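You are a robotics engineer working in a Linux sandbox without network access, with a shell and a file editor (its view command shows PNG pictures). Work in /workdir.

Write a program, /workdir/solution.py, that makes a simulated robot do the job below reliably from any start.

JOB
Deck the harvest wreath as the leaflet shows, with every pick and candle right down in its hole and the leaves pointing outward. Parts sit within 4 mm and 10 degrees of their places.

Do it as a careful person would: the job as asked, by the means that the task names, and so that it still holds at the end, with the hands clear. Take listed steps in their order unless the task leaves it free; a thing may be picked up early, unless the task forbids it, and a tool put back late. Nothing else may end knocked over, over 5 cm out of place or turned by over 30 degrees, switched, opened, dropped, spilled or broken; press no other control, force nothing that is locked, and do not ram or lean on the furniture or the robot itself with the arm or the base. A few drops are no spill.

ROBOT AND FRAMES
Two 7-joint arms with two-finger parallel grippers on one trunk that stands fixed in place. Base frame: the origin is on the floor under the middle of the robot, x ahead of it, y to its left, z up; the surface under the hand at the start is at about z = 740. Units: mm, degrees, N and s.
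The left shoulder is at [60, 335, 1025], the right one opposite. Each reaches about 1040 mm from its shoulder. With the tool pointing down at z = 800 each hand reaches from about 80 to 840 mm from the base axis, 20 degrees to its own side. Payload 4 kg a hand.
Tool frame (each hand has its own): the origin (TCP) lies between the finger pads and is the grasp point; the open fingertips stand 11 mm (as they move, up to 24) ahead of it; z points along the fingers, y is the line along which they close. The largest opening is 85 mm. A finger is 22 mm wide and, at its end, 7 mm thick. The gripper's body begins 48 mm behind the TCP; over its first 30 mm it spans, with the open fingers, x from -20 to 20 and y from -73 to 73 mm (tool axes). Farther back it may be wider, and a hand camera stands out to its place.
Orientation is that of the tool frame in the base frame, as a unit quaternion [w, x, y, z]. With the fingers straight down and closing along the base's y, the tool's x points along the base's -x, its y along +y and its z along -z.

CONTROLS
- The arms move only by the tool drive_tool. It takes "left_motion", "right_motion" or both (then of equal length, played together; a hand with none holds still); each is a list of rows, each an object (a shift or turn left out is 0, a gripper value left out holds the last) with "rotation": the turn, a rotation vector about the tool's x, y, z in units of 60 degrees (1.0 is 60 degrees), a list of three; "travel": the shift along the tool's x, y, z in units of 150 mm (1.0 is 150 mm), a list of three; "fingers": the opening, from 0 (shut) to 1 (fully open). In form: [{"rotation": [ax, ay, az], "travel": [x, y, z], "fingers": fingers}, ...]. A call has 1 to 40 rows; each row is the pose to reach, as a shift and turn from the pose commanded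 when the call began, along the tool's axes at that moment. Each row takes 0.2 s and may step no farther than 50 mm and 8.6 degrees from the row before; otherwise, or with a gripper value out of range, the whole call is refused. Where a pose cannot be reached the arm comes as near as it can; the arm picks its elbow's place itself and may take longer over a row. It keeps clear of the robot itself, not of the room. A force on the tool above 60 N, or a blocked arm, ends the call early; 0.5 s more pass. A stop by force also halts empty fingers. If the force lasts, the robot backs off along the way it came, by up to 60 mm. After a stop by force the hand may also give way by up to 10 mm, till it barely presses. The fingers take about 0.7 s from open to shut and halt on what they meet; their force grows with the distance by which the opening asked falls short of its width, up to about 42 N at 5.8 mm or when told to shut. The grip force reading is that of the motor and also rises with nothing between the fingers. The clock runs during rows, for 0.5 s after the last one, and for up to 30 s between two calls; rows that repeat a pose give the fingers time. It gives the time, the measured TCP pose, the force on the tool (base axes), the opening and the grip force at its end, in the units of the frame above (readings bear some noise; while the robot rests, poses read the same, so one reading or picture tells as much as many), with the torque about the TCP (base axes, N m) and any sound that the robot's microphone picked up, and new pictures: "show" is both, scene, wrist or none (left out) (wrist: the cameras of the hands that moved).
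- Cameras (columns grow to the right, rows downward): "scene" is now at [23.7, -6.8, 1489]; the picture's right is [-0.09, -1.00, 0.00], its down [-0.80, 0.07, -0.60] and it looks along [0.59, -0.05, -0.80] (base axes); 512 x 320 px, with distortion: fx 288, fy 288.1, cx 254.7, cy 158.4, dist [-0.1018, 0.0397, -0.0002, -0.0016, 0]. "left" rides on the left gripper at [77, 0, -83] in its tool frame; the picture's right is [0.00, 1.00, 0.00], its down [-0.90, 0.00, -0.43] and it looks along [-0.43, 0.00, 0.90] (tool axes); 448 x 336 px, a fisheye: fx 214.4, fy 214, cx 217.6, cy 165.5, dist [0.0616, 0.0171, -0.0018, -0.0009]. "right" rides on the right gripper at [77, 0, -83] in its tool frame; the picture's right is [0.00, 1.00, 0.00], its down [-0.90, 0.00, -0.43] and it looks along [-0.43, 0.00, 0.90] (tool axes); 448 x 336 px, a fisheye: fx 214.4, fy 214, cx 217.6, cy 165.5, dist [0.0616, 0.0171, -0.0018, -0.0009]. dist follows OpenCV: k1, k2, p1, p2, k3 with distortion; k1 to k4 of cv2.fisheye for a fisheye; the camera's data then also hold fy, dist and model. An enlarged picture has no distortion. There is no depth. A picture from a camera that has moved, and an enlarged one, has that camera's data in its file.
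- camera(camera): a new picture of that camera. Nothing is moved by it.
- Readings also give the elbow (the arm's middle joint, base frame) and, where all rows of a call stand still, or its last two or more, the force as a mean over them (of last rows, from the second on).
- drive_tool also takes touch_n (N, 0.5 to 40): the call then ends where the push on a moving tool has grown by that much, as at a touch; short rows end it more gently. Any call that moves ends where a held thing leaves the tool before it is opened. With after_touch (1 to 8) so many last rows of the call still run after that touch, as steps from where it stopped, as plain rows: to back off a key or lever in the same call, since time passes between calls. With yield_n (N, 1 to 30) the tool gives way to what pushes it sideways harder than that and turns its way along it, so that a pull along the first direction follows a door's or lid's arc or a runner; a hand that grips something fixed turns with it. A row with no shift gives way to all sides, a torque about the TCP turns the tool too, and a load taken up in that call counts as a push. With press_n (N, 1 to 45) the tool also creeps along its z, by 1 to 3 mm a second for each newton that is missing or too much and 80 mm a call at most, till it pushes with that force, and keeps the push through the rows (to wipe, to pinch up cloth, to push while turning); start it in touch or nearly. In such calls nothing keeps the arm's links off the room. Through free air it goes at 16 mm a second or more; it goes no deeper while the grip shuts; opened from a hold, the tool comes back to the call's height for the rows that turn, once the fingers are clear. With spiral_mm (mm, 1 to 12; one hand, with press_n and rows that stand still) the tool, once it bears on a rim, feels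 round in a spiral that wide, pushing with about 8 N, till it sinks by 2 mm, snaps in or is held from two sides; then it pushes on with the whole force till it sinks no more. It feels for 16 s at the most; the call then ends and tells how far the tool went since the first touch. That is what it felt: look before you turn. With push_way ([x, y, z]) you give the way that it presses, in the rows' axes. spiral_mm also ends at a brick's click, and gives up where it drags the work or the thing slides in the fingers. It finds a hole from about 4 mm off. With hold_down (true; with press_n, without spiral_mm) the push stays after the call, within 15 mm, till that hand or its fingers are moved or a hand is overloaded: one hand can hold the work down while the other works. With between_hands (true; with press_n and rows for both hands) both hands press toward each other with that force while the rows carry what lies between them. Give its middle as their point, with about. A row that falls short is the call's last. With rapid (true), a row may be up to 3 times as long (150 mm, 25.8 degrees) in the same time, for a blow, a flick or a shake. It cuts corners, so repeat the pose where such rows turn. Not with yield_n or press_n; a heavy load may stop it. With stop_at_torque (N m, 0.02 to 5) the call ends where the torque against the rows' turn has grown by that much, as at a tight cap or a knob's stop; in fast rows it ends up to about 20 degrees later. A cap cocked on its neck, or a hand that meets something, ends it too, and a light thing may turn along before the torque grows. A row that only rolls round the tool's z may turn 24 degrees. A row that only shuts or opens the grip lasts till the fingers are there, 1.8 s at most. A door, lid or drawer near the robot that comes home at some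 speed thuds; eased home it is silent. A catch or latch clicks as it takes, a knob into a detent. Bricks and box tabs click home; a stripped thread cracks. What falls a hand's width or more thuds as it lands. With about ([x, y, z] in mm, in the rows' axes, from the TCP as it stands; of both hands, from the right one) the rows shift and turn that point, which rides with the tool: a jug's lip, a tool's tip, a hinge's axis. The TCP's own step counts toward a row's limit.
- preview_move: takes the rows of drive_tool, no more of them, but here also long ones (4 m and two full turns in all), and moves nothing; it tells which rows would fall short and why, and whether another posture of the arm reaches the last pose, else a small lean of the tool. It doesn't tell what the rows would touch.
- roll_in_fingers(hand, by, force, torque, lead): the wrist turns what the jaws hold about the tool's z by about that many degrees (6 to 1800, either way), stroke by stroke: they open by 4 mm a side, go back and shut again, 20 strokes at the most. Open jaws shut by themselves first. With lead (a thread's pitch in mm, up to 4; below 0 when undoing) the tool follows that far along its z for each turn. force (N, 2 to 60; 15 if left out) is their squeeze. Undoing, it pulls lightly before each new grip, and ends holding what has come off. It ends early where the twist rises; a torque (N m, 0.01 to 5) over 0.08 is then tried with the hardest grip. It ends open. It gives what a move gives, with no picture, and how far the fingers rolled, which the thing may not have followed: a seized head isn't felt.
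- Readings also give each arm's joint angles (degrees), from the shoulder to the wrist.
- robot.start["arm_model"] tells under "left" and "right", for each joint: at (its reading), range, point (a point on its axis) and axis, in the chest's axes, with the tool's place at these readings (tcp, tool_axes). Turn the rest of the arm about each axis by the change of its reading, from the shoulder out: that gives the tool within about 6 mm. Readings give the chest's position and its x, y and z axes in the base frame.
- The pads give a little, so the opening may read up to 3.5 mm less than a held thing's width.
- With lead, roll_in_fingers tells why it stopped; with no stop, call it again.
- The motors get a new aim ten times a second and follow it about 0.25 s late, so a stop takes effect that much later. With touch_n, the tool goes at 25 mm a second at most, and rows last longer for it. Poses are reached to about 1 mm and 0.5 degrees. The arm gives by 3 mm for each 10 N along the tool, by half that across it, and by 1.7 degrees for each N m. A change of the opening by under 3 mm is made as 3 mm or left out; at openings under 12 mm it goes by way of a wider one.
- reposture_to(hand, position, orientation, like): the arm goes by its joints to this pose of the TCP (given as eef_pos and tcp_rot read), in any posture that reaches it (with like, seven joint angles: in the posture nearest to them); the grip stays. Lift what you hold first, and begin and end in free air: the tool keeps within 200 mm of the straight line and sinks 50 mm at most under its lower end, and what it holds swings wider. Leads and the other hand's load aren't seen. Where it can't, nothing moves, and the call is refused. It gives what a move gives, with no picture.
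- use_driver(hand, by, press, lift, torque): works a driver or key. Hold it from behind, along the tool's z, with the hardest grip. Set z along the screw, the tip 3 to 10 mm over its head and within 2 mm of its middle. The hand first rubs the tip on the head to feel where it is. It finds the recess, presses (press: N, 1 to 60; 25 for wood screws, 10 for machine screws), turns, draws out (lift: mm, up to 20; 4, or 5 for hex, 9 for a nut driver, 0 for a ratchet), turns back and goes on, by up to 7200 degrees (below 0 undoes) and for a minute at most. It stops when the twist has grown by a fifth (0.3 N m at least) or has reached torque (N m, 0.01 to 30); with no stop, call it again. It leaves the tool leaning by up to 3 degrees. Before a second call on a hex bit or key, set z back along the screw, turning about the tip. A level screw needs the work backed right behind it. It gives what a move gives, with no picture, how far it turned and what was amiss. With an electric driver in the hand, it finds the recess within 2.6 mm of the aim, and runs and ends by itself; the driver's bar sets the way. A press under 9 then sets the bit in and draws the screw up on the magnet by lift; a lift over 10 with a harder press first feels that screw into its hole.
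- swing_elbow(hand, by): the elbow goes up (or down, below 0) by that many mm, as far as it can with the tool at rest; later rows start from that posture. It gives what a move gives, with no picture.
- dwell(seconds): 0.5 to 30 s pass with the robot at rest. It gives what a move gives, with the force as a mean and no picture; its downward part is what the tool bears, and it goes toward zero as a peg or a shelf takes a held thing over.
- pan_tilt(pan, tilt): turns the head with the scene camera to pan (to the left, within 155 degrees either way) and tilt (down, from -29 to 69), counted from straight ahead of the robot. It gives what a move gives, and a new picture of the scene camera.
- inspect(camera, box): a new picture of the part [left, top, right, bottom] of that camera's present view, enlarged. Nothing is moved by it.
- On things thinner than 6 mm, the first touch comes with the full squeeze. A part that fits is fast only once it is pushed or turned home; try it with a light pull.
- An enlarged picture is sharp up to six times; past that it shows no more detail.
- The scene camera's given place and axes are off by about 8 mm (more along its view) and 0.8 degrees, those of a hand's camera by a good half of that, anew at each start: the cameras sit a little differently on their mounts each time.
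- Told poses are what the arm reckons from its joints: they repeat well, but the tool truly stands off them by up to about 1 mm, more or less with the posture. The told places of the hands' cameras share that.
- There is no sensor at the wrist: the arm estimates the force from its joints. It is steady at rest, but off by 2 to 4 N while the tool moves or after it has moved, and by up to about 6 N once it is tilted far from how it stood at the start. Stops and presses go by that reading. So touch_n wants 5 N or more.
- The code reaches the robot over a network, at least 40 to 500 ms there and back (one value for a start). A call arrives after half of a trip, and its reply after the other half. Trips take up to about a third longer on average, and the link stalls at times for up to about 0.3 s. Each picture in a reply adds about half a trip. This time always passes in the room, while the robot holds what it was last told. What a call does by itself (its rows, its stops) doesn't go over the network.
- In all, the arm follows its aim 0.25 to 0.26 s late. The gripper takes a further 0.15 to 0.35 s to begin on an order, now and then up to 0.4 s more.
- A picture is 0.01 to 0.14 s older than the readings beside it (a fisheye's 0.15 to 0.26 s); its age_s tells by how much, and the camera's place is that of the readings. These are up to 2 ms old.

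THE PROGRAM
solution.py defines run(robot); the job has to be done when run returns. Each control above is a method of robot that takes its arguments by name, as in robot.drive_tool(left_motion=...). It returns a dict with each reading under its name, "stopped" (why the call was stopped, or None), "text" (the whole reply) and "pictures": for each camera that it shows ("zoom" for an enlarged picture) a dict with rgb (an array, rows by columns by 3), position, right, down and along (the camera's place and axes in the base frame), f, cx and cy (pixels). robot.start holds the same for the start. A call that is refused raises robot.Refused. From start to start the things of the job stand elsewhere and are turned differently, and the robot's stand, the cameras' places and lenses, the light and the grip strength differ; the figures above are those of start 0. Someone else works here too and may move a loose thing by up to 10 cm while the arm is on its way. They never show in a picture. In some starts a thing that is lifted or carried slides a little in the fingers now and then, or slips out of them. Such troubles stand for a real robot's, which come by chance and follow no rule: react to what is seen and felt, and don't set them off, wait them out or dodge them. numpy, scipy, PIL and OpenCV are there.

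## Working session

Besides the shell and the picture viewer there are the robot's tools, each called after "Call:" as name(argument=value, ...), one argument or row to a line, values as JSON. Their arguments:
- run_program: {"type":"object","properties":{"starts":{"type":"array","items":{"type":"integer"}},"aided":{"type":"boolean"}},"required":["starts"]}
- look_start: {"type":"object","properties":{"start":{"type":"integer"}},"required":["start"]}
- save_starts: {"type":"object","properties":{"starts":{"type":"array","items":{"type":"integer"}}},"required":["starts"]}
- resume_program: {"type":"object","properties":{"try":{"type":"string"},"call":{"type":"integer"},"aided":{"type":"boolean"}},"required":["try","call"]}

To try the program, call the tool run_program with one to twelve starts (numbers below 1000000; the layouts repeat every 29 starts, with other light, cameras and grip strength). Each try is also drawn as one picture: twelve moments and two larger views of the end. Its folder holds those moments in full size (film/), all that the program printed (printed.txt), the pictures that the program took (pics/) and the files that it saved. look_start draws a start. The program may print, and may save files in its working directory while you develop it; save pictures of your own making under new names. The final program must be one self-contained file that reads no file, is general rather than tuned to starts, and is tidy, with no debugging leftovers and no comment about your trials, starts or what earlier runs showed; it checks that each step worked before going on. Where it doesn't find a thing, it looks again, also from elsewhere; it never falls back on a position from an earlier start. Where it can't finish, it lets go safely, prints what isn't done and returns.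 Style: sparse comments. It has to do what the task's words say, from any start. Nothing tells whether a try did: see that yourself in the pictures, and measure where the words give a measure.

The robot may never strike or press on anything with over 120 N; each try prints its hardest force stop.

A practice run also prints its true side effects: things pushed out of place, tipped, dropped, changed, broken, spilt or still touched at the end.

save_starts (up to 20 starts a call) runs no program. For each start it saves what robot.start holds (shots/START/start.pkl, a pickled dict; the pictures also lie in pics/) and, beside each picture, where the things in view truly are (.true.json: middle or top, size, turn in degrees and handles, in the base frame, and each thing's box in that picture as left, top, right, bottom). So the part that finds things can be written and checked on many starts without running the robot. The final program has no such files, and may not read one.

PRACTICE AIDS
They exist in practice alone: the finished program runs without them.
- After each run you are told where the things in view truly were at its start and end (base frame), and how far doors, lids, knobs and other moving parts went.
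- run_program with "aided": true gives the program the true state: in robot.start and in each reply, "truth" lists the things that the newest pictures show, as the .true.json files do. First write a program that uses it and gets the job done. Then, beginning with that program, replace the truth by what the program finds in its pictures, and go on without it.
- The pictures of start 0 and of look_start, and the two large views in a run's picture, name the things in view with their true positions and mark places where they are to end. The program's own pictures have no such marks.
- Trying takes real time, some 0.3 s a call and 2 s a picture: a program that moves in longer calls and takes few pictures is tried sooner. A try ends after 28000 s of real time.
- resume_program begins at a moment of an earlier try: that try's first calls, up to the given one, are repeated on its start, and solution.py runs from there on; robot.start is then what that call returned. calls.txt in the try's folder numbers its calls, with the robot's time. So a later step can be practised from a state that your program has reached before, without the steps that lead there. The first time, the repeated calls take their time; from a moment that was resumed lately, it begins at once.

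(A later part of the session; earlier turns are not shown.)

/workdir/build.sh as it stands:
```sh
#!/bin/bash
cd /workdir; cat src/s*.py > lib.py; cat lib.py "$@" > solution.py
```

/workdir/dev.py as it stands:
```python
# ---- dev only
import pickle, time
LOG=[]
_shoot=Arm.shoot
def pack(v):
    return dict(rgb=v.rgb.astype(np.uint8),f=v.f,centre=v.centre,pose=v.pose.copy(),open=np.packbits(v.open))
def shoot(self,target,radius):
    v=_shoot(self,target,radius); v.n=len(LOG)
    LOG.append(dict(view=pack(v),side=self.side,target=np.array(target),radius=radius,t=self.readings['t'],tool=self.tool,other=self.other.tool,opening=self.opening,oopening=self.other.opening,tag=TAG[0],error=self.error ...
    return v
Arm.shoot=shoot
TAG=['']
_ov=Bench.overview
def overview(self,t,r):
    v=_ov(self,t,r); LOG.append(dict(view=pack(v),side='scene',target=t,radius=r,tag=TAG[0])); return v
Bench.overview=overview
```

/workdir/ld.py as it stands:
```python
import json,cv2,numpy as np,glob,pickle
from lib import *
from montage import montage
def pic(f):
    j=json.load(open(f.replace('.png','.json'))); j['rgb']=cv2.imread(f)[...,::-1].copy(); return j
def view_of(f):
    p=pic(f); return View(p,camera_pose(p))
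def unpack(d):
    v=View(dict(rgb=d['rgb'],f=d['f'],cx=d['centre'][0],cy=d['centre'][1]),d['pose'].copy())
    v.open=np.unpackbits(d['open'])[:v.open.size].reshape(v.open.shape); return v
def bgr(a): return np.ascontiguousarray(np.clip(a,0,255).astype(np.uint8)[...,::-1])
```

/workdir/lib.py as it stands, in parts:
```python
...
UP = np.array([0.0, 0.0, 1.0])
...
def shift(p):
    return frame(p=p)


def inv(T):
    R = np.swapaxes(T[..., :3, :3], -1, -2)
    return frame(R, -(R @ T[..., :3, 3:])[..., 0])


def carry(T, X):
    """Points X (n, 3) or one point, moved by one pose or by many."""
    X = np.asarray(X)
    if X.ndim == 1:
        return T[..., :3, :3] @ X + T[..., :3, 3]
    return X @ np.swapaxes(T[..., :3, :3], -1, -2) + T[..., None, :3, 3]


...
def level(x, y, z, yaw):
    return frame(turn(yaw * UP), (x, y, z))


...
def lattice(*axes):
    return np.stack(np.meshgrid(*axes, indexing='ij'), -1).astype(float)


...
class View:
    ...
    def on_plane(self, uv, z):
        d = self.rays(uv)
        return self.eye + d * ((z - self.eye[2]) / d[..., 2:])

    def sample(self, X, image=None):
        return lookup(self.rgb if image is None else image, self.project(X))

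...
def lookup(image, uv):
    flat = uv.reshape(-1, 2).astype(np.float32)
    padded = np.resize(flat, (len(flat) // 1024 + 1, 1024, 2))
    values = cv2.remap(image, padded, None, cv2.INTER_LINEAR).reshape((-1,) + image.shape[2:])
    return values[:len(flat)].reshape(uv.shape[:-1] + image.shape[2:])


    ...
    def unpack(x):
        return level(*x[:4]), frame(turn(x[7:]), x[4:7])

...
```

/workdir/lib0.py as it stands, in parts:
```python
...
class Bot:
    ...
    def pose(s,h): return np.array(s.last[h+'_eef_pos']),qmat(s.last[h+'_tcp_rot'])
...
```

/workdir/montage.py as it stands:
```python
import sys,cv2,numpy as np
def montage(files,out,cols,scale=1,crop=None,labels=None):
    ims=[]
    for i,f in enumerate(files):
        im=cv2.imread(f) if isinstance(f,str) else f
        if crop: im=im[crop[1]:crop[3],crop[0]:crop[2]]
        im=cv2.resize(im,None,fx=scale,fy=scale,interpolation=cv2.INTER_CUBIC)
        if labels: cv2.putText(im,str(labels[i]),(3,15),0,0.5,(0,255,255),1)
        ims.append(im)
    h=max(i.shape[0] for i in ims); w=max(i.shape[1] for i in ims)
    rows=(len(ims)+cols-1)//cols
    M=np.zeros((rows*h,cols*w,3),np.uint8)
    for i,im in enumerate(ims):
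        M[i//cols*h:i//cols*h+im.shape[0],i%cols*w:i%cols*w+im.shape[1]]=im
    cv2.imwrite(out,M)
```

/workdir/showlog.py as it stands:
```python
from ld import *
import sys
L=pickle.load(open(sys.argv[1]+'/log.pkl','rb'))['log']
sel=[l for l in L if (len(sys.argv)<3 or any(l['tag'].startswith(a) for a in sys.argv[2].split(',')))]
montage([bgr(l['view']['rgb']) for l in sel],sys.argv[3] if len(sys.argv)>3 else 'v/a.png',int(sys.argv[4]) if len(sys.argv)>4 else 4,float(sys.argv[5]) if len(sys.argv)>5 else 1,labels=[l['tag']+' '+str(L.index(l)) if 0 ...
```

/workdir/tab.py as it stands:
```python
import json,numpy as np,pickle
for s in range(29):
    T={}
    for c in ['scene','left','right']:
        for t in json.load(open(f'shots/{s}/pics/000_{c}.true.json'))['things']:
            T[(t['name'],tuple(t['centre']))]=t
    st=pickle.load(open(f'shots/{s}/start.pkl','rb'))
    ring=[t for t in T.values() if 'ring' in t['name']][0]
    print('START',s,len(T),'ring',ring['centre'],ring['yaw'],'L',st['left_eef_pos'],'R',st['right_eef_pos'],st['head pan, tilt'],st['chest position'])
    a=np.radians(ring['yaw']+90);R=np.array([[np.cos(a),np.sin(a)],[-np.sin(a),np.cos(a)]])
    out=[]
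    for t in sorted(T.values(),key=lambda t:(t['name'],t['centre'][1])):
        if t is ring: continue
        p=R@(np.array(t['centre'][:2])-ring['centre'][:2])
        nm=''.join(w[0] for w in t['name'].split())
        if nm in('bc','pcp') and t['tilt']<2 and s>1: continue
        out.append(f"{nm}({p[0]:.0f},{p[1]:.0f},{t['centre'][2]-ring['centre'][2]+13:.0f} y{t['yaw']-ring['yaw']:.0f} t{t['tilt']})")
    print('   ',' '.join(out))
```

```bash
cd /workdir; python3 tab.py | head -40; cat shots/0/pics/000_scene.true.json 2>/dev/null | head -c 900; ls shots/0 shots/0/pics
```

```text
START 0 16 ring [607.0, -6.0, 762.0] -90.0 L [427.8, 169.0, 1080.0] R [496.3, -223.1, 1031.0] [-4.9, 53.4] [-0.0, 0.0, 1025.0]
    bc(40,-275,43 y0 t0) bc(105,-274,43 y0 t0) bc(39,275,43 y0 t0) bc(104,276,43 y0 t0) opp(-163,-212,17 y-27 t0) opp(-197,138,17 y-46 t0) pcp(35,-190,34 y0 t0) pcp(34,190,34 y0 t0) pcp(104,191,34 y0 t0) rlp(-185,-365,-4 y269 t55) rlp(-121,267,14 y57 t36) wpp(-54,-145,15 y-88 t62) wpp(-36,190,28 y0 t0) ylp(-106,-351,-4 y188 t55) ylp(-36,293,30 y90 t1)
START 1 16 ring [603.0, -7.0, 762.0] -90.0 L [442.8, 125.6, 1098.6] R [428.5, -165.7, 1082.0] [-2.6, 54.2] [-0.0, -0.1, 1025.0]
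    bc(38,-276,43 y0 t0) bc(103,-276,43 y0 t0) bc(42,274,43 y0 t0) bc(107,274,43 y0 t0) opp(-136,-226,26 y239 t0) opp(-202,194,17 y147 t0) pcp(34,-191,34 y0 t0) pcp(37,189,34 y0 t0) pcp(107,189,34 y0 t0) rlp(-68,-403,-4 y-8 t55) rlp(-129,239,1 y202 t64) wpp(-36,-190,28 y0 t0) wpp(-33,190,28 y0 t0) ylp(-37,-293,30 y270 t1) ylp(-33,293,30 y90 t1)
START 2 16 ring [605.0, -15.0, 762.0] -90.0 L [441.3, 129.0, 1076.0] R [478.3, -257.6, 1063.3] [-6.0, 54.2] [-0.2, 0.2, 1024.8]
    opp(-147,-228,17 y-36 t0) opp(-166,150,17 y-66 t0) rlp(-175,-336,-4 y-17 t55) rlp(-161,258,0 y-41 t47) wpp(-20,-171,28 y-25 t4) wpp(-56,210,27 y60 t5) ylp(-35,-293,30 y-90 t1) ylp(-44,277,23 y263 t15)
START 3 16 ring [605.0, -15.0, 762.0] -90.0 L [504.2, 202.2, 1032.2] R [497.9, -218.1, 1059.0] [-2.0, 54.1] [-0.1, -0.2, 1025.0]
    opp(-185,-210,17 y251 t0) opp(-131,173,26 y110 t0) rlp(-116,-287,14 y93 t36) rlp(-110,259,28 y-26 t1) wpp(-49,-170,27 y155 t5) wpp(-35,190,28 y0 t0) ylp(-32,-367,-4 y10 t55) ylp(-35,293,30 y90 t1)
START 4 16 ring [601.0, -33.0, 762.0] 85.0 L [521.5, 152.4, 1012.5] R [466.5, -279.3, 1075.9] [-1.9, 53.1] [0.0, -0.1, 1024.8]
    opp(170,157,17 y-195 t0) opp(119,-198,28 y-175 t0) rlp(123,359,-4 y40 t55) rlp(146,-333,1 y-87 t62) wpp(16,174,28 y-175 t0) wpp(63,-232,26 y46 t0) ylp(7,277,30 y-265 t1) ylp(55,-343,1 y-103 t64)
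START 5 16 ring [604.0, -4.0, 762.0] -93.0 L [445.0, 116.0, 1073.4] R [506.9, -196.6, 1037.9] [2.4, 53.7] [-0.1, 0.1, 1024.8]
    opp(-183,-212,17 y84 t0) opp(-188,237,10 y125 t110) rlp(-97,-327,0 y55 t47) rlp(-126,282,9 y87 t55) wpp(-34,-191,28 y0 t0) wpp(-37,189,28 y0 t0) ylp(-34,-293,30 y270 t1) ylp(-37,292,30 y90 t1)
START 6 16 ring [605.0, -15.0, 762.0] -90.0 L [525.6, 138.9, 1016.7] R [487.6, -240.0, 1016.2] [5.9, 56.8] [-0.1, 0.1, 1024.8]
    opp(-172,-119,17 y242 t0) opp(-138,174,26 y65 t0) rlp(-218,-288,-4 y210 t55) rlp(-170,228,0 y-25 t54) wpp(-24,-171,28 y258 t4) wpp(-35,190,28 y0 t0) ylp(-35,-293,30 y-90 t1) ylp(-54,296,14 y206 t36)
START 7 16 ring [605.0, -115.0, 762.0] -90.0 L [448.4, 103.0, 1044.8] R [463.3, -284.3, 1063.2] [-17.8, 58.9] [-0.0, 0.0, 1024.7]
    opp(-192,-220,17 y266 t0) opp(-105,190,28 y0 t0) rlp(-94,-320,9 y87 t29) rlp(-128,268,2 y136 t63) wpp(-35,-190,28 y0 t0) wpp(-35,218,26 y181 t0) ylp(-35,-293,30 y-90 t1) ylp(-35,293,30 y90 t1)
START 8 16 ring [619.0, -32.0, 762.0] 2.0 L [424.6, 176.4, 1083.1] R [460.9, -288.4, 1077.9] [-3.1, 54.7] [0.2, 0.0, 1024.7]
    opp(-212,174,17 y-69 t0) opp(180,145,26 y166 t0) rlp(-298,227,-4 y143 t55) rlp(274,199,-4 y160 t55) wpp(-171,55,28 y-92 t0) wpp(188,40,27 y93 t9) ylp(-306,79,1 y175 t62) ylp(346,75,3 y44 t63)
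START 9 16 ring [705.0, -72.0, 762.0] -90.0 L [449.9, 599.6, 1044.5] R [464.5, -282.2, 1099.3] [-0.4, 52.3] [-0.0, -0.1, 1024.8]
    opp(-110,-229,15 y-35 t61) opp(-194,174,17 y137 t0) pcp(153,198,12 y189 t74) rlp(-147,-321,1 y145 t64) rlp(-216,277,-4 y191 t55) wpp(-36,-190,28 y0 t0) wpp(-34,190,28 y0 t0) ylp(-36,-292,30 y270 t1) ylp(-19,243,5 y-14 t55)
START 10 16 ring [666.0, -26.0, 762.0] 5.0 L [527.2, 132.8, 999.8] R [415.0, -197.4, 1077.6] [-1.6, 51.7] [0.0, 0.2, 1024.8]
    opp(-196,166,26 y153 t0) opp(209,176,17 y-157 t0) rlp(-339,192,-4 y117 t55) rlp(291,117,1 y34 t63) wpp(-192,75,28 y-41 t4) wpp(176,44,26 y140 t0) ylp(-283,57,11 y-11 t55) ylp(282,13,14 y17 t36)
START 11 16 ring [612.0, -60.0, 762.0] -91.0 L [452.4, 80.6, 1061.1] R [510.9, -319.6, 1044.6] [-20.1, 57.2] [-0.0, -0.1, 1024.8]
    opp(-191,-228,17 y187 t0) opp(-92,234,18 y270 t88) pcp(148,200,17 y199 t65) rlp(-149,-339,-4 y133 t55) rlp(-110,295,14 y-87 t36) wpp(-54,-235,26 y80 t0) wpp(-36,189,28 y0 t0) ylp(-33,-294,30 y270 t1) ylp(-36,292,30 y90 t1)
START 12 16 ring [605.0, 35.0, 762.0] -90.0 L [432.2, 154.8, 1058.4] R [519.5, -159.2, 1030.1] [3.4, 54.3] [0.0, -0.0, 1024.9]
    opp(-175,-164,17 y70 t0) opp(-145,207,17 y74 t0) rlp(-93,-350,-2 y4 t54) rlp(-194,301,-4 y207 t55) wpp(-35,-190,28 y0 t0) wpp(-35,190,28 y0 t0) ylp(-35,-293,30 y-90 t1) ylp(-30,280,14 y176 t36)
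START 13 16 ring [617.0, -129.0, 762.0] -90.0 L [448.7, 101.8, 1033.9] R [477.7, -378.6, 1068.8] [-10.1, 53.2] [-0.1, -0.1, 1024.8]
    opp(-164,-248,17 y21 t0) opp(-162,167,17 y93 t0) rlp(-104,-293,30 y-90 t1) rlp(-181,250,-4 y252 t55) wpp(-45,-209,28 y180 t4) wpp(-36,190,28 y0 t0) ylp(-45,-345,0 y55 t47) ylp(-24,268,11 y76 t55)
START 14 16 ring [620.0, -19.0, 762.0] -90.0 L [434.9, 151.0, 1094.6] R [546.4, -307.8, 998.2] [-7.5, 56.8] [-0.1, -0.1, 1024.7]
    opp(-188,-216,17 y180 t0) opp(-185,171,17 y258 t0) rlp(-188,-312,-4 y252 t55) rlp(-194,272,-4 y10 t55) wpp(-48,-233,26 y268 t0) wpp(-38,145,16 y-81 t59) ylp(-48,-385,-4 y-71 t55) ylp(-34,293,30 y90 t1)
START 15 16 ring [605.0, -15.0, 762.0] -90.0 L [497.5, 217.0, 1063.0] R [425.6, -173.8, 1073.2] [-0.3, 53.6] [-0.1, 0.0, 1024.9]
    opp(-201,-170,17 y97 t0) opp(-195,172,17 y-70 t0) rlp(-157,-332,-1 y-17 t53) rlp(-148,272,9 y-12 t29) wpp(-35,-190,28 y0 t0) wpp(-35,190,28 y0 t0) ylp(-11,-335,5 y-7 t63) ylp(-35,293,30 y90 t1)
START 16 16 ring [605.0, -15.0, 762.0] -90.0 L [424.7, 176.9, 1096.5] R [459.8, -289.7, 1087.7] [0.4, 54.7] [-0.3, 0.1, 1024.8]
    opp(-201,-201,17 y-42 t0) opp(-163,220,17 y247 t0) rlp(-174,-275,-4 y58 t55) rlp(-148,288,9 y5 t28) wpp(-57,-256,28 y-46 t4) wpp(-35,216,26 y137 t1) ylp(-117,-357,-1 y148 t53) ylp(-38,329,1 y111 t64)
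START 17 16 ring [607.0, -21.0, 762.0] -90.0 L [499.9, 212.4, 1023.5] R [464.8, -281.4, 1045.9] [0.4, 53.2] [0.0, 0.2, 1024.8]
    opp(-130,-225,26 y-78 t0) opp(-157,203,17 y-9 t0) rlp(-107,-316,5 y-31 t55) rlp(-112,271,14 y-8 t36) wpp(-34,-191,28 y0 t0) wpp(-36,189,28 y0 t0) ylp(-34,-293,30 y-90 t1) ylp(-16,255,5 y20 t55)
START 18 16 ring [663.0, 70.0, 762.0] -91.0 L [421.0, 184.2, 1100.2] R [526.7, -133.5, 1007.4] [3.6, 51.7] [-0.1, -0.0, 1024.7]
    opp(-176,-193,17 y90 t0) opp(-100,231,15 y97 t62) rlp(-186,-363,-4 y193 t55) rlp(-154,278,0 y48 t47) wpp(-58,-163,26 y93 t0) wpp(-35,189,28 y0 t0) ylp(-35,-293,30 y270 t1) ylp(-35,292,30 y90 t1)
START 19 16 ring [705.0, -65.0, 762.0] -90.0 L [509.0, 190.0, 993.8] R [441.9, -316.2, 1097.8] [-2.4, 50.4] [-0.2, 0.0, 1024.9]
    opp(-101,-219,26 y148 t0) opp(-167,184,17 y-19 t0) rlp(-118,-302,14 y67 t36) rlp(-224,281,-4 y216 t55) wpp(-35,-190,28 y0 t0) wpp(-38,211,27 y-29 t9) ylp(-13,-328,5 y10 t55) ylp(-35,293,30 y90 t1)
{"time_s": 0.0, "things": [{"name": "vine wreath ring", "centre": [607.0, -6.0, 762.0], "size": [260.0, 260.0, 26.0], "yaw": -90.0, "tilt": 0, "foot_top_z": [749.0, 775.0], "box": [202, 119, 283, 185]}, {"name": "beeswax candle", "centre": [646.0, 269.0, 792.0], "size": [21.0, 21.0, 87.0], "yaw": -90.0, "tilt": 0, "foot_top_z": [749.0, 836.0], "box": [150, 129, 162, 147]}, {"name": "red leaf pick", "centre": [486.0, 261.0, 763.0], "size": [45.0, 50.0, 57.0], "yaw": -33.0, "tilt": 36, "foot_top_z": [725.0, 802.0], "box": [144, 177, 164, 194]}, {"name": "orange pumpkin pick", "centre": [410.0, 132.0, 766.0], "size": [37.0, 36.0, 52.0], "yaw": -136.0, "tilt": 0, "foot_top_z": [740.0, 792.0], "box": [190, 198, 204, 212]}, {"name": "pine cone pick", "centre": [641.0, 184.0, 783.0], "size": [34.0, 32.0, 65.0], "yaw":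 -90.0, "tilt": 0, "foot_top_z": [751.0, 816.0], "box": [177, 132, 188, 146]},shots/0:
pics
start.pkl

shots/0/pics:
000_left.json
000_left.png
000_left.true.json
000_right.json
000_right.png
000_right.true.json
000_scene.json
000_scene.png
000_scene.true.jsonException ignored on flushing sys.stdout:
BrokenPipeError: [Errno 32] Broken pipe
```

```bash
cd /workdir
cat >> ld.py <<'EOF'
DATA={int(d.split('start')[1]):d for d in glob.glob('runs/009_*')+glob.glob('runs/010_*')}
def load(s):
    D=pickle.load(open(DATA[s]+'/log.pkl','rb'))
    for l in D['log']:
        l['v']=unpack(l['view'])
        if l['tag']=='cal' and l['side']!='scene':
            i=['left','right'].index(l['side']); l['v'].pose=D['off'][i]@l['v'].pose@D['err'][i]
    return D
def truth(s):
    return json.load(open(f'shots/{s%29}/pics/000_scene.true.json'))['things']
def rect(v,T,x0,x1,y0,y1,res=0.5,grid=10):
    xs=np.arange(x1,x0,-res); ys=np.arange(y1,y0,-res)
    X=carry(T,lattice(xs,ys,[0]).reshape(-1,3)).reshape(len(xs),len(ys),3)
    im=bgr(v.sample(X)); 
    if grid:
        o=im.copy()
        for x in range(int(np.ceil(x0/grid))*grid,int(x1)+1,grid):
            r=int(round((x1-x)/res)); cv2.line(o,(0,r),(im.shape[1],r),(255,0,0) if x%50 else (0,0,255),1)
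        for y in range(int(np.ceil(y0/grid))*grid,int(y1)+1,grid):
            c=int(round((y1-y)/res)); cv2.line(o,(c,0),(c,im.shape[0]),(255,0,0) if y%50 else (0,0,255),1)
        im=cv2.addWeighted(im,0.75,o,0.25,0)
        for x in range(int(np.ceil(x0/50))*50,int(x1)+1,50): cv2.putText(im,str(x),(2,int((x1-x)/res)-2),0,0.45,(0,255,255),1)
        for y in range(int(np.ceil(y0/50))*50,int(y1)+1,50): cv2.putText(im,str(y),(int((y1-y)/res)+2,12),0,0.45,(0,255,255),1)
    return im
EOF
cat > t.py <<'EOF'
from ld import *
D=load(29); L=D['log']
B=level(606.5,-5.8,749,0.1)
T=[l['v'] for l in L if l['tag'].startswith('tile')]
ims=[rect(T[1],B@shift(20*UP),-160,30,-360,-150,0.33),rect(T[4],B@shift(20*UP),-20,230,-360,-150,0.33),rect(T[1],B,-160,30,-360,-150,0.33),rect(T[4],B,-20,230,-360,-150,0.33),rect(T[4],B@shift(-9*UP),-20,230,-360,-150,0.33),rect(T[10],B@shift(-9*UP),-20,230,150,360,0.33)]
montage(ims,'v/a.png',3)
EOF
python3 t.py
```

```text
(no output)
```

View /workdir/v/a.png

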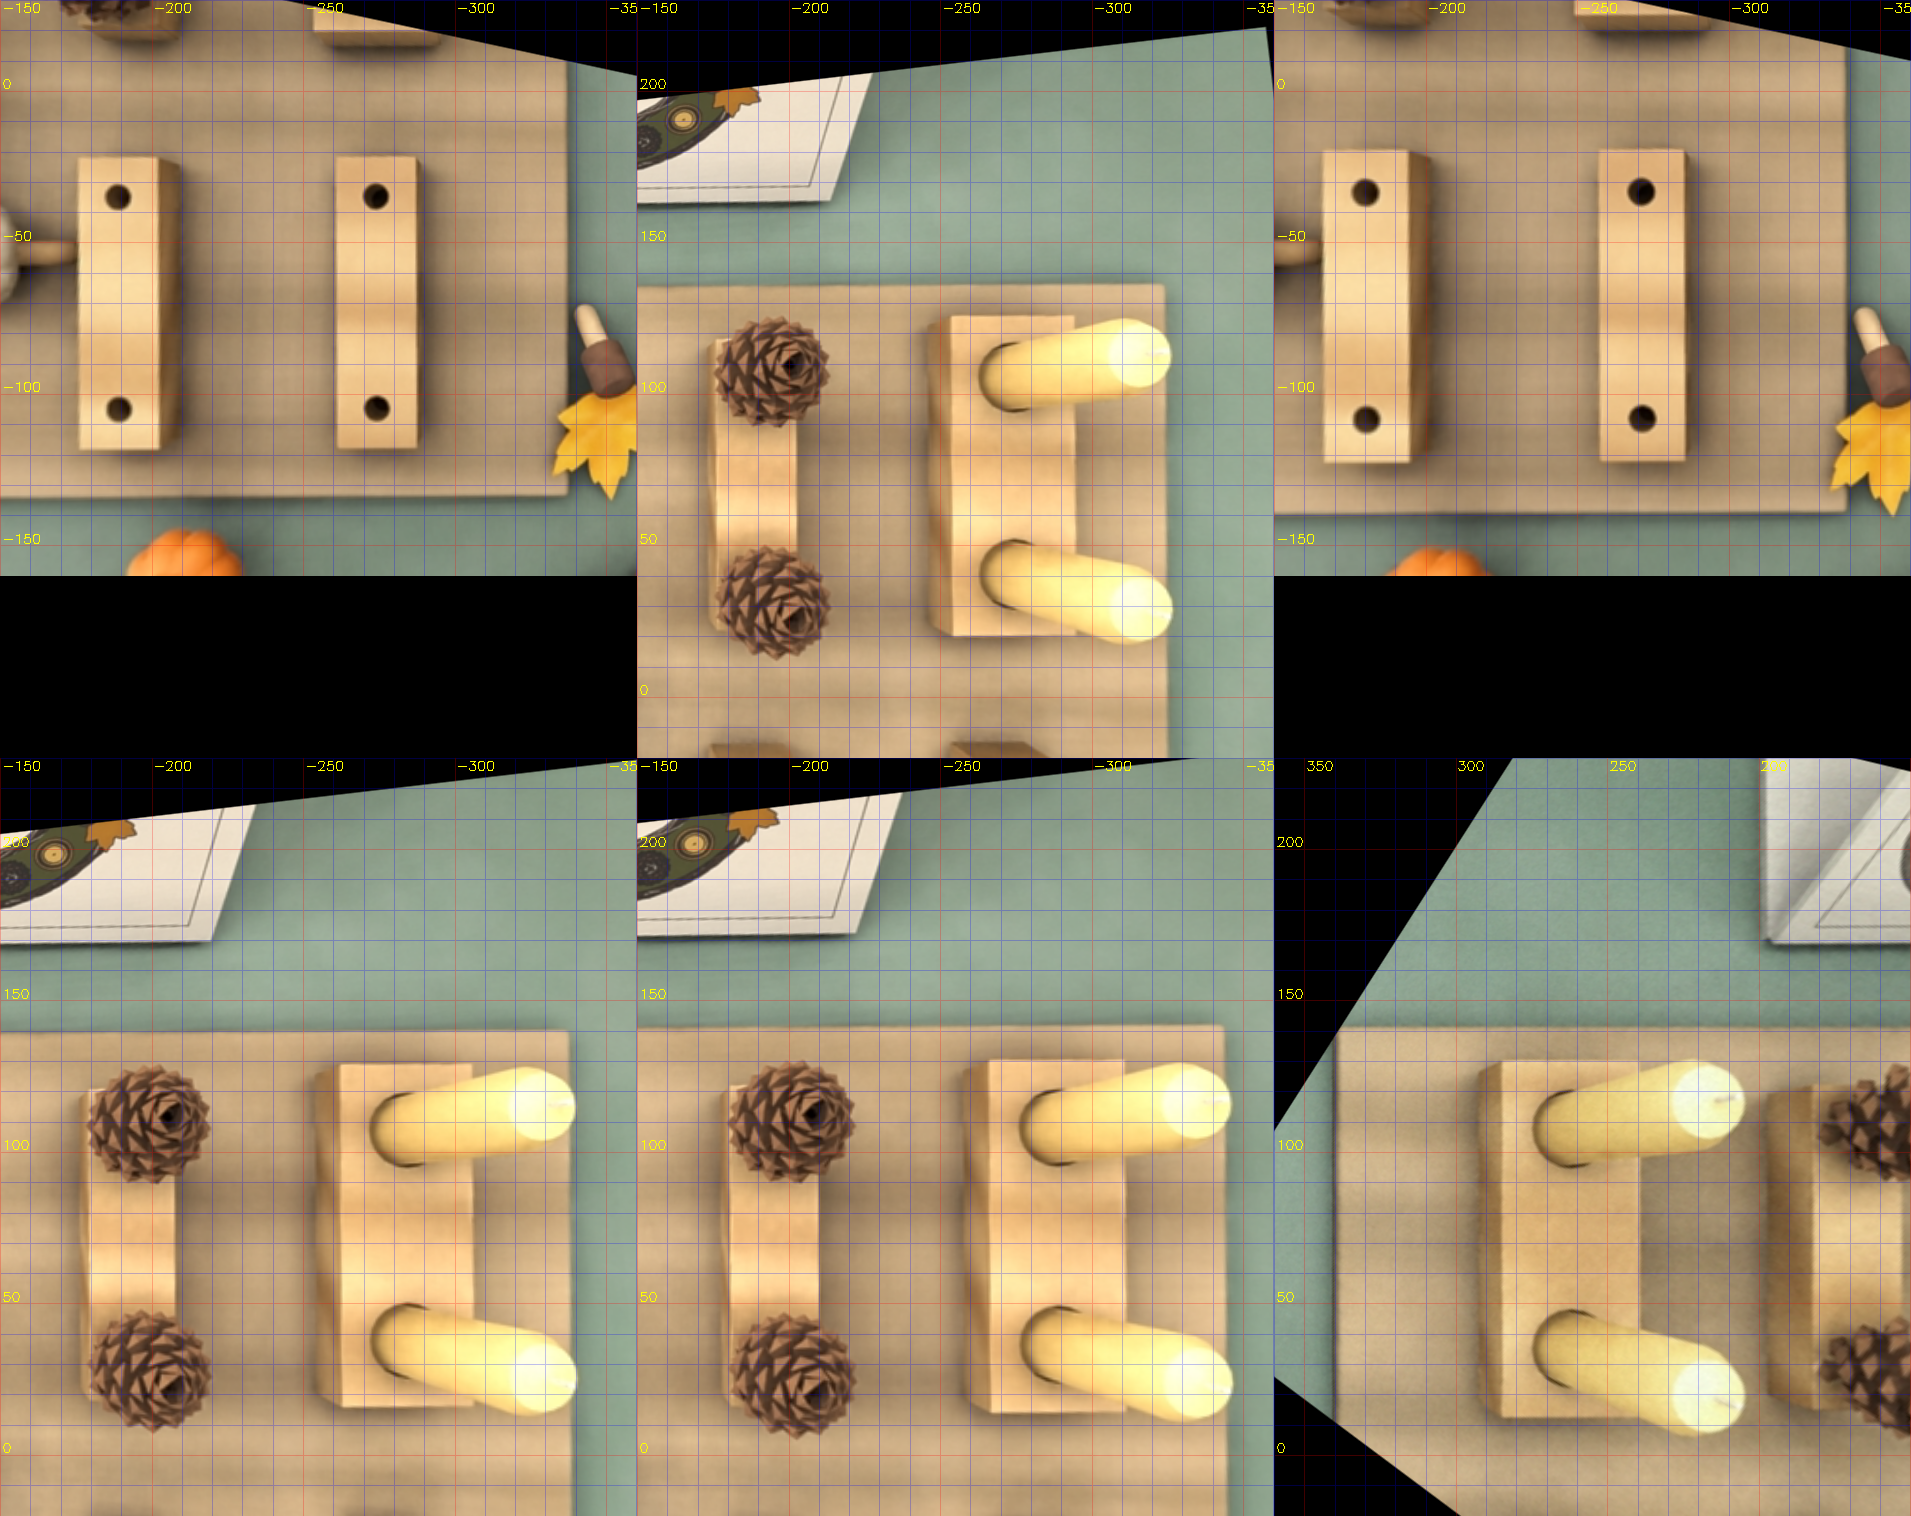

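```bash
cd /workdir; cat > t.py <<'EOF'
from ld import *
ims=[];lab=[]
def board_truth(s):
    c=np.array([t['centre'] for t in truth(s) if 'candle' in t['name']])
    P=json.load(open(f'shots/{s%29}/pics/000_scene.true.json'))
    c=c[np.argsort(c[:,1])]; d=c[2:].mean(0)-c[:2].mean(0); yaw=np.degrees(np.arctan2(-d[0],d[1]))
    return level(*c.mean(0)[:2],749,yaw)@shift((-72.5,0,0))
for s in sorted(DATA):
    D=load(s); v=D['log'][-1]['v']; B=board_truth(s)
    ims.append(rect(v,B@shift(-9*UP),-420,420,-560,620,2.4,50)); lab.append(s)
montage(ims,'v/a.png',4,labels=lab)
EOF
python3 t.py; sed -n '/^def board_truth/,/return level/p' t.py >> ld.py
```

```text
(no output)
```

View /workdir/v/a.png

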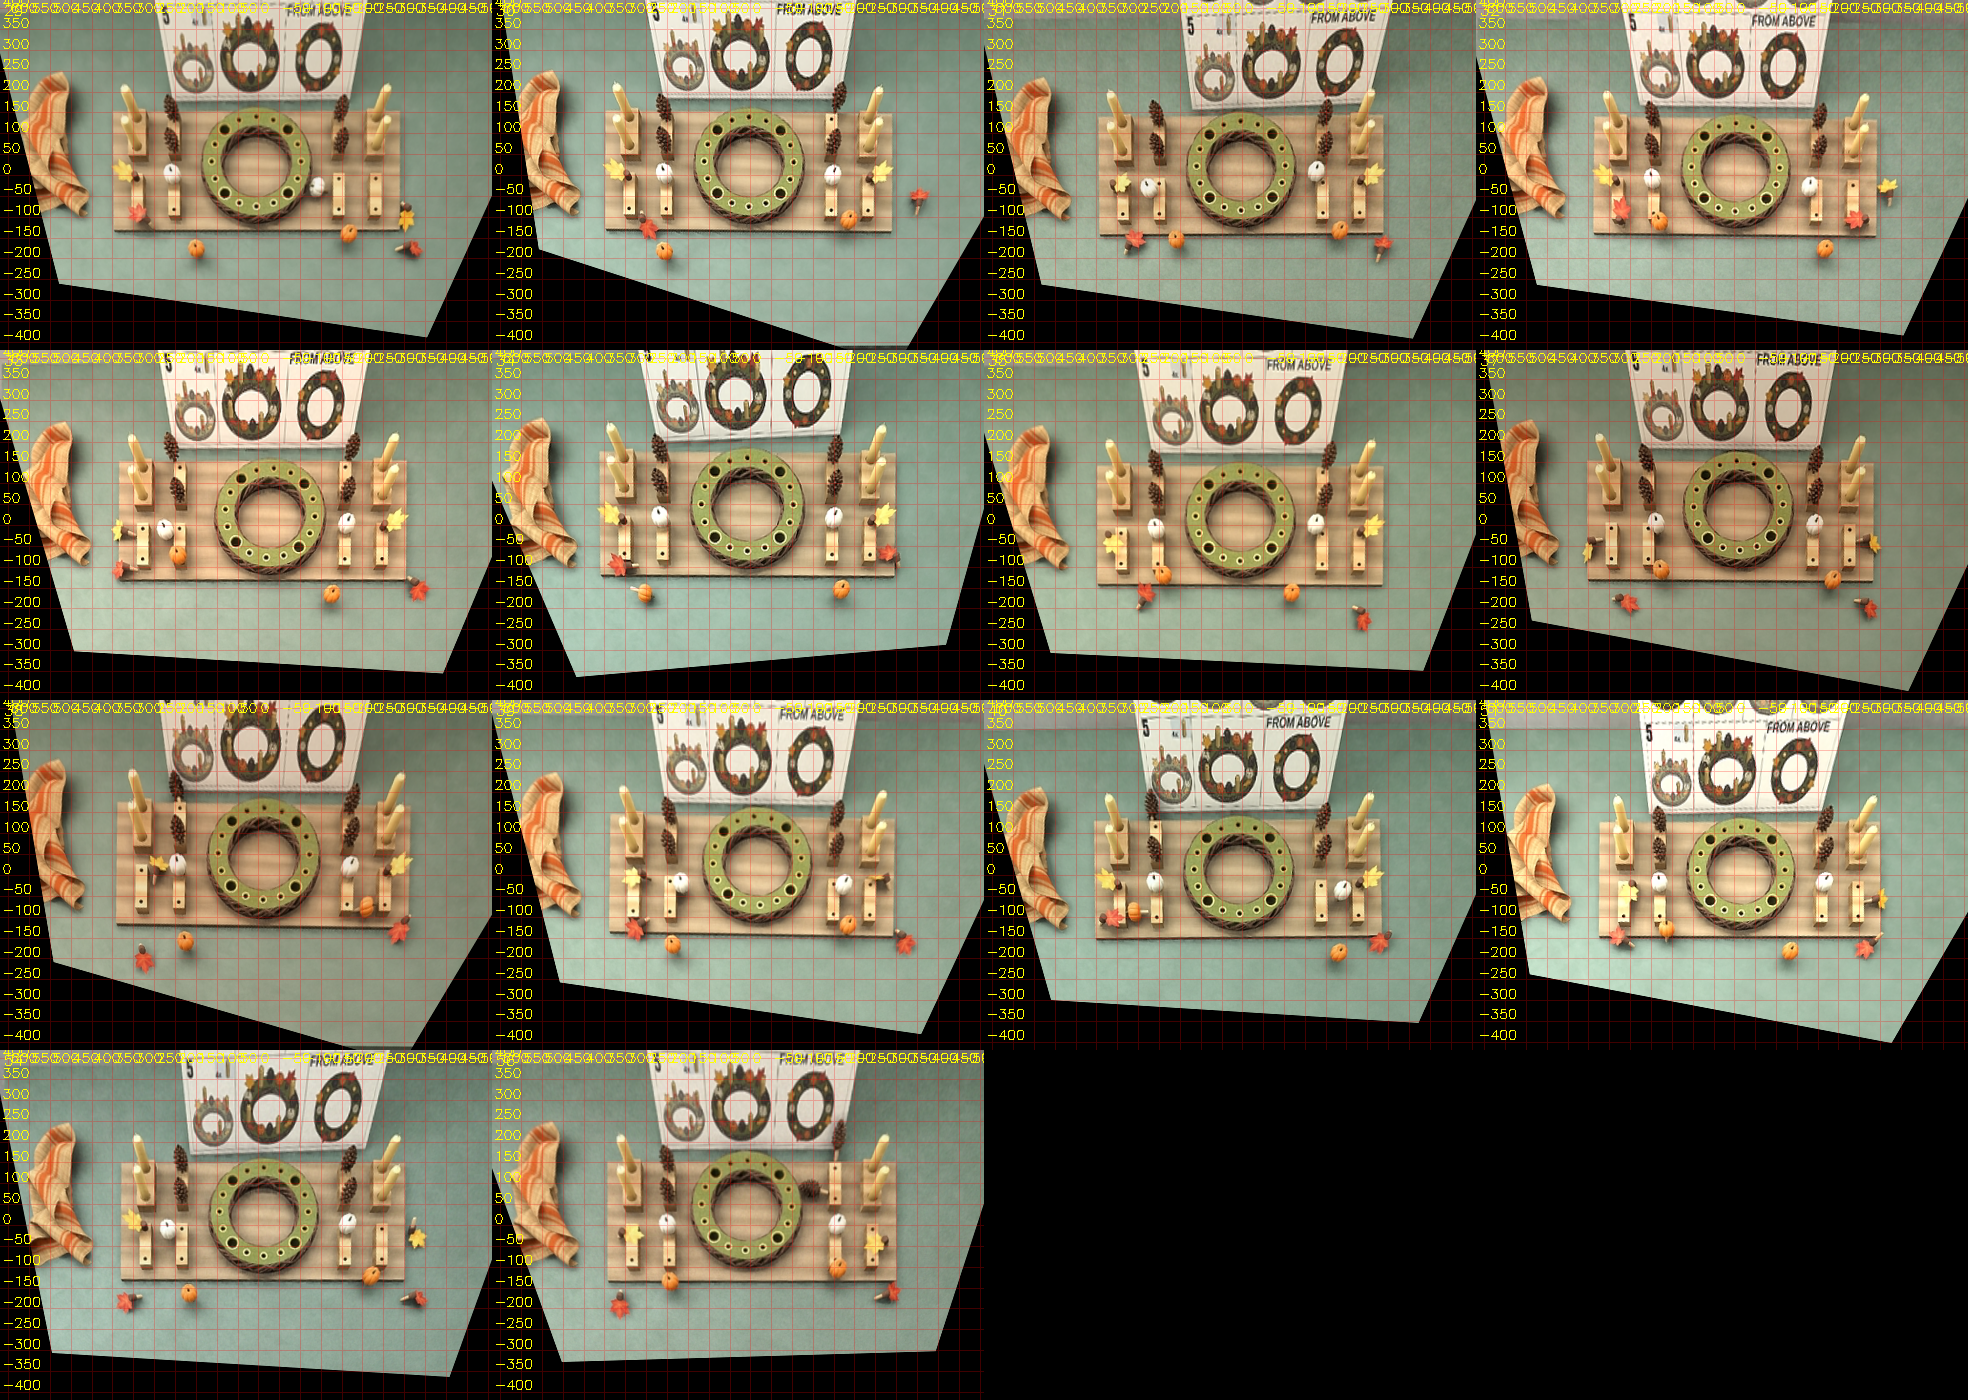

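```bash
cd /workdir; cat > t.py <<'EOF'
from ld import *
np.set_printoptions(precision=2,suppress=True,linewidth=200)
# leaflet lean
D=load(29); T=[l['v'] for l in D['log'] if l['tag'].startswith('tile')]; B=level(606.5,-5.8,749,0.1)
for v,foot,p in ((T[4],(172.5,-222),(218,-237.5)),(T[10],(168.5,196),(222,152))):
    e=carry(inv(B),v.eye); P=np.array([*p,-9.]); s=(foot[1]-e[1])/(P[1]-e[1]); X=e+(P-e)*s
    print('lean',np.degrees(np.arctan2(X[0]-foot[0],X[2]+9)),X)
for s in sorted(DATA):
    D=load(s); B=board_truth(s); out={}
    for l in D['log']:
        if l['side']=='scene': continue
        v=l['v']; uv=lattice(np.arange(4,444,6),np.arange(4,420,6)).reshape(-1,2); rgb=lookup(v.rgb,uv)
        X=carry(inv(B),v.on_plane(uv,749)); 
        tab=((np.abs(X[:,0])>155)|(np.abs(X[:,1])>355))&(X[:,0]<140)&(X[:,1]<380)&(X[:,0]>-400)
        wood=(np.abs(X[:,0])<130)&(np.abs(X[:,1])<330)&((np.hypot(X[:,0],X[:,1])>165)|(np.hypot(X[:,0],X[:,1])<50))
        if tab.sum()>300 and wood.sum()>300:
            t,w=np.median(rgb[tab],0),np.median(rgb[wood],0)
            out.setdefault(l['side'],[]).append([t[0]/t[1],t[2]/t[1],w[0]/w[1],w[2]/w[1],w[1]/t[1],t[1]])
    print(s,*[f"{k} {np.mean(o,0)} sd {np.std(o,0)[[0,1,4,5]]}" for k,o in out.items()])
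EOF
python3 t.py
```

```text
lean 29.384801197328592 [ 198.17 -222.     36.58]
lean 28.716121565842815 [196.54 196.    42.18]
29 right [  0.89   0.88   1.19   0.75   0.97 163.75] sd [ 0.01  0.01  0.01 10.5 ] left [  0.85   0.88   1.17   0.74   0.92 165.  ] sd [0.01 0.   0.04 7.48]
30 left [  0.9    0.86   1.19   0.73   0.94 168.  ] sd [ 0.01  0.    0.03 11.11] right [  0.9    0.86   1.19   0.73   0.95 162.5 ] sd [ 0.    0.01  0.02 10.64]
31 left [  0.89   0.87   1.19   0.74   0.96 164.5 ] sd [ 0.01  0.01  0.03 10.78] right [  0.88   0.86   1.18   0.73   0.94 170.4 ] sd [0.   0.01 0.02 8.26]
32 left [  0.87   0.89   1.19   0.75   0.95 154.4 ] sd [ 0.    0.01  0.06 13.72] right [  0.86   0.9    1.16   0.78   0.96 150.8 ] sd [0.01 0.01 0.02 4.53]
33 left [  0.87   0.88   1.18   0.75   0.92 168.5 ] sd [0.   0.01 0.04 7.16] right [  0.86   0.9    1.15   0.77   0.95 164.2 ] sd [ 0.01  0.01  0.03 16.87]
34 right [  0.89   0.87   1.2    0.74   0.94 158.75] sd [0.   0.   0.02 7.43] left [  0.96   0.83   1.3    0.69   0.92 168.33] sd [0.01 0.   0.04 9.18]
35 left [  0.86   0.88   1.16   0.74   0.95 152.75] sd [ 0.01  0.01  0.04 14.18] right [  0.87   0.87   1.17   0.74   0.97 148.33] sd [0.01 0.01 0.03 9.53]
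37 right [  0.9    0.85   1.19   0.73   0.94 152.2 ] sd [ 0.01  0.01  0.02 14.76] left [  0.9    0.86   1.2    0.73   0.95 184.67] sd [0.01 0.   0.03 9.67]
38 left [  0.9    0.87   1.21   0.72   0.95 151.5 ] sd [0.01 0.   0.02 5.55] right [  0.88   0.87   1.17   0.73   0.93 147.67] sd [0.   0.01 0.03 4.78]
39 left [  0.88   0.88   1.17   0.75   0.95 173.  ] sd [0.01 0.   0.03 8.46] right [  0.85   0.91   1.13   0.76   0.93 166.6 ] sd [0.   0.01 0.03 5.92]
40 left [  0.83   0.9    1.14   0.76   0.94 164.4 ] sd [0.   0.   0.06 7.55] right [  0.88   0.87   1.17   0.74   0.98 194.5 ] sd [0.01 0.01 0.05 6.58]
51 left [  0.86   0.9    1.15   0.77   0.98 161.  ] sd [0.   0.01 0.06 7.13] right [  0.9    0.86   1.2    0.74   0.98 146.5 ] sd [0.   0.01 0.03 4.92]
54 left [  0.87   0.9    1.15   0.76   0.96 176.  ] sd [ 0.01  0.01  0.04 10.61] right [  0.9    0.88   1.2    0.75   0.96 146.33] sd [0.01 0.01 0.01 9.45]
56 right [  0.89   0.88   1.19   0.73   0.97 151.  ] sd [0.01 0.01 0.02 6.16] left [  0.9    0.88   1.19   0.75   0.96 169.33] sd [0.01 0.01 0.02 4.92]
```

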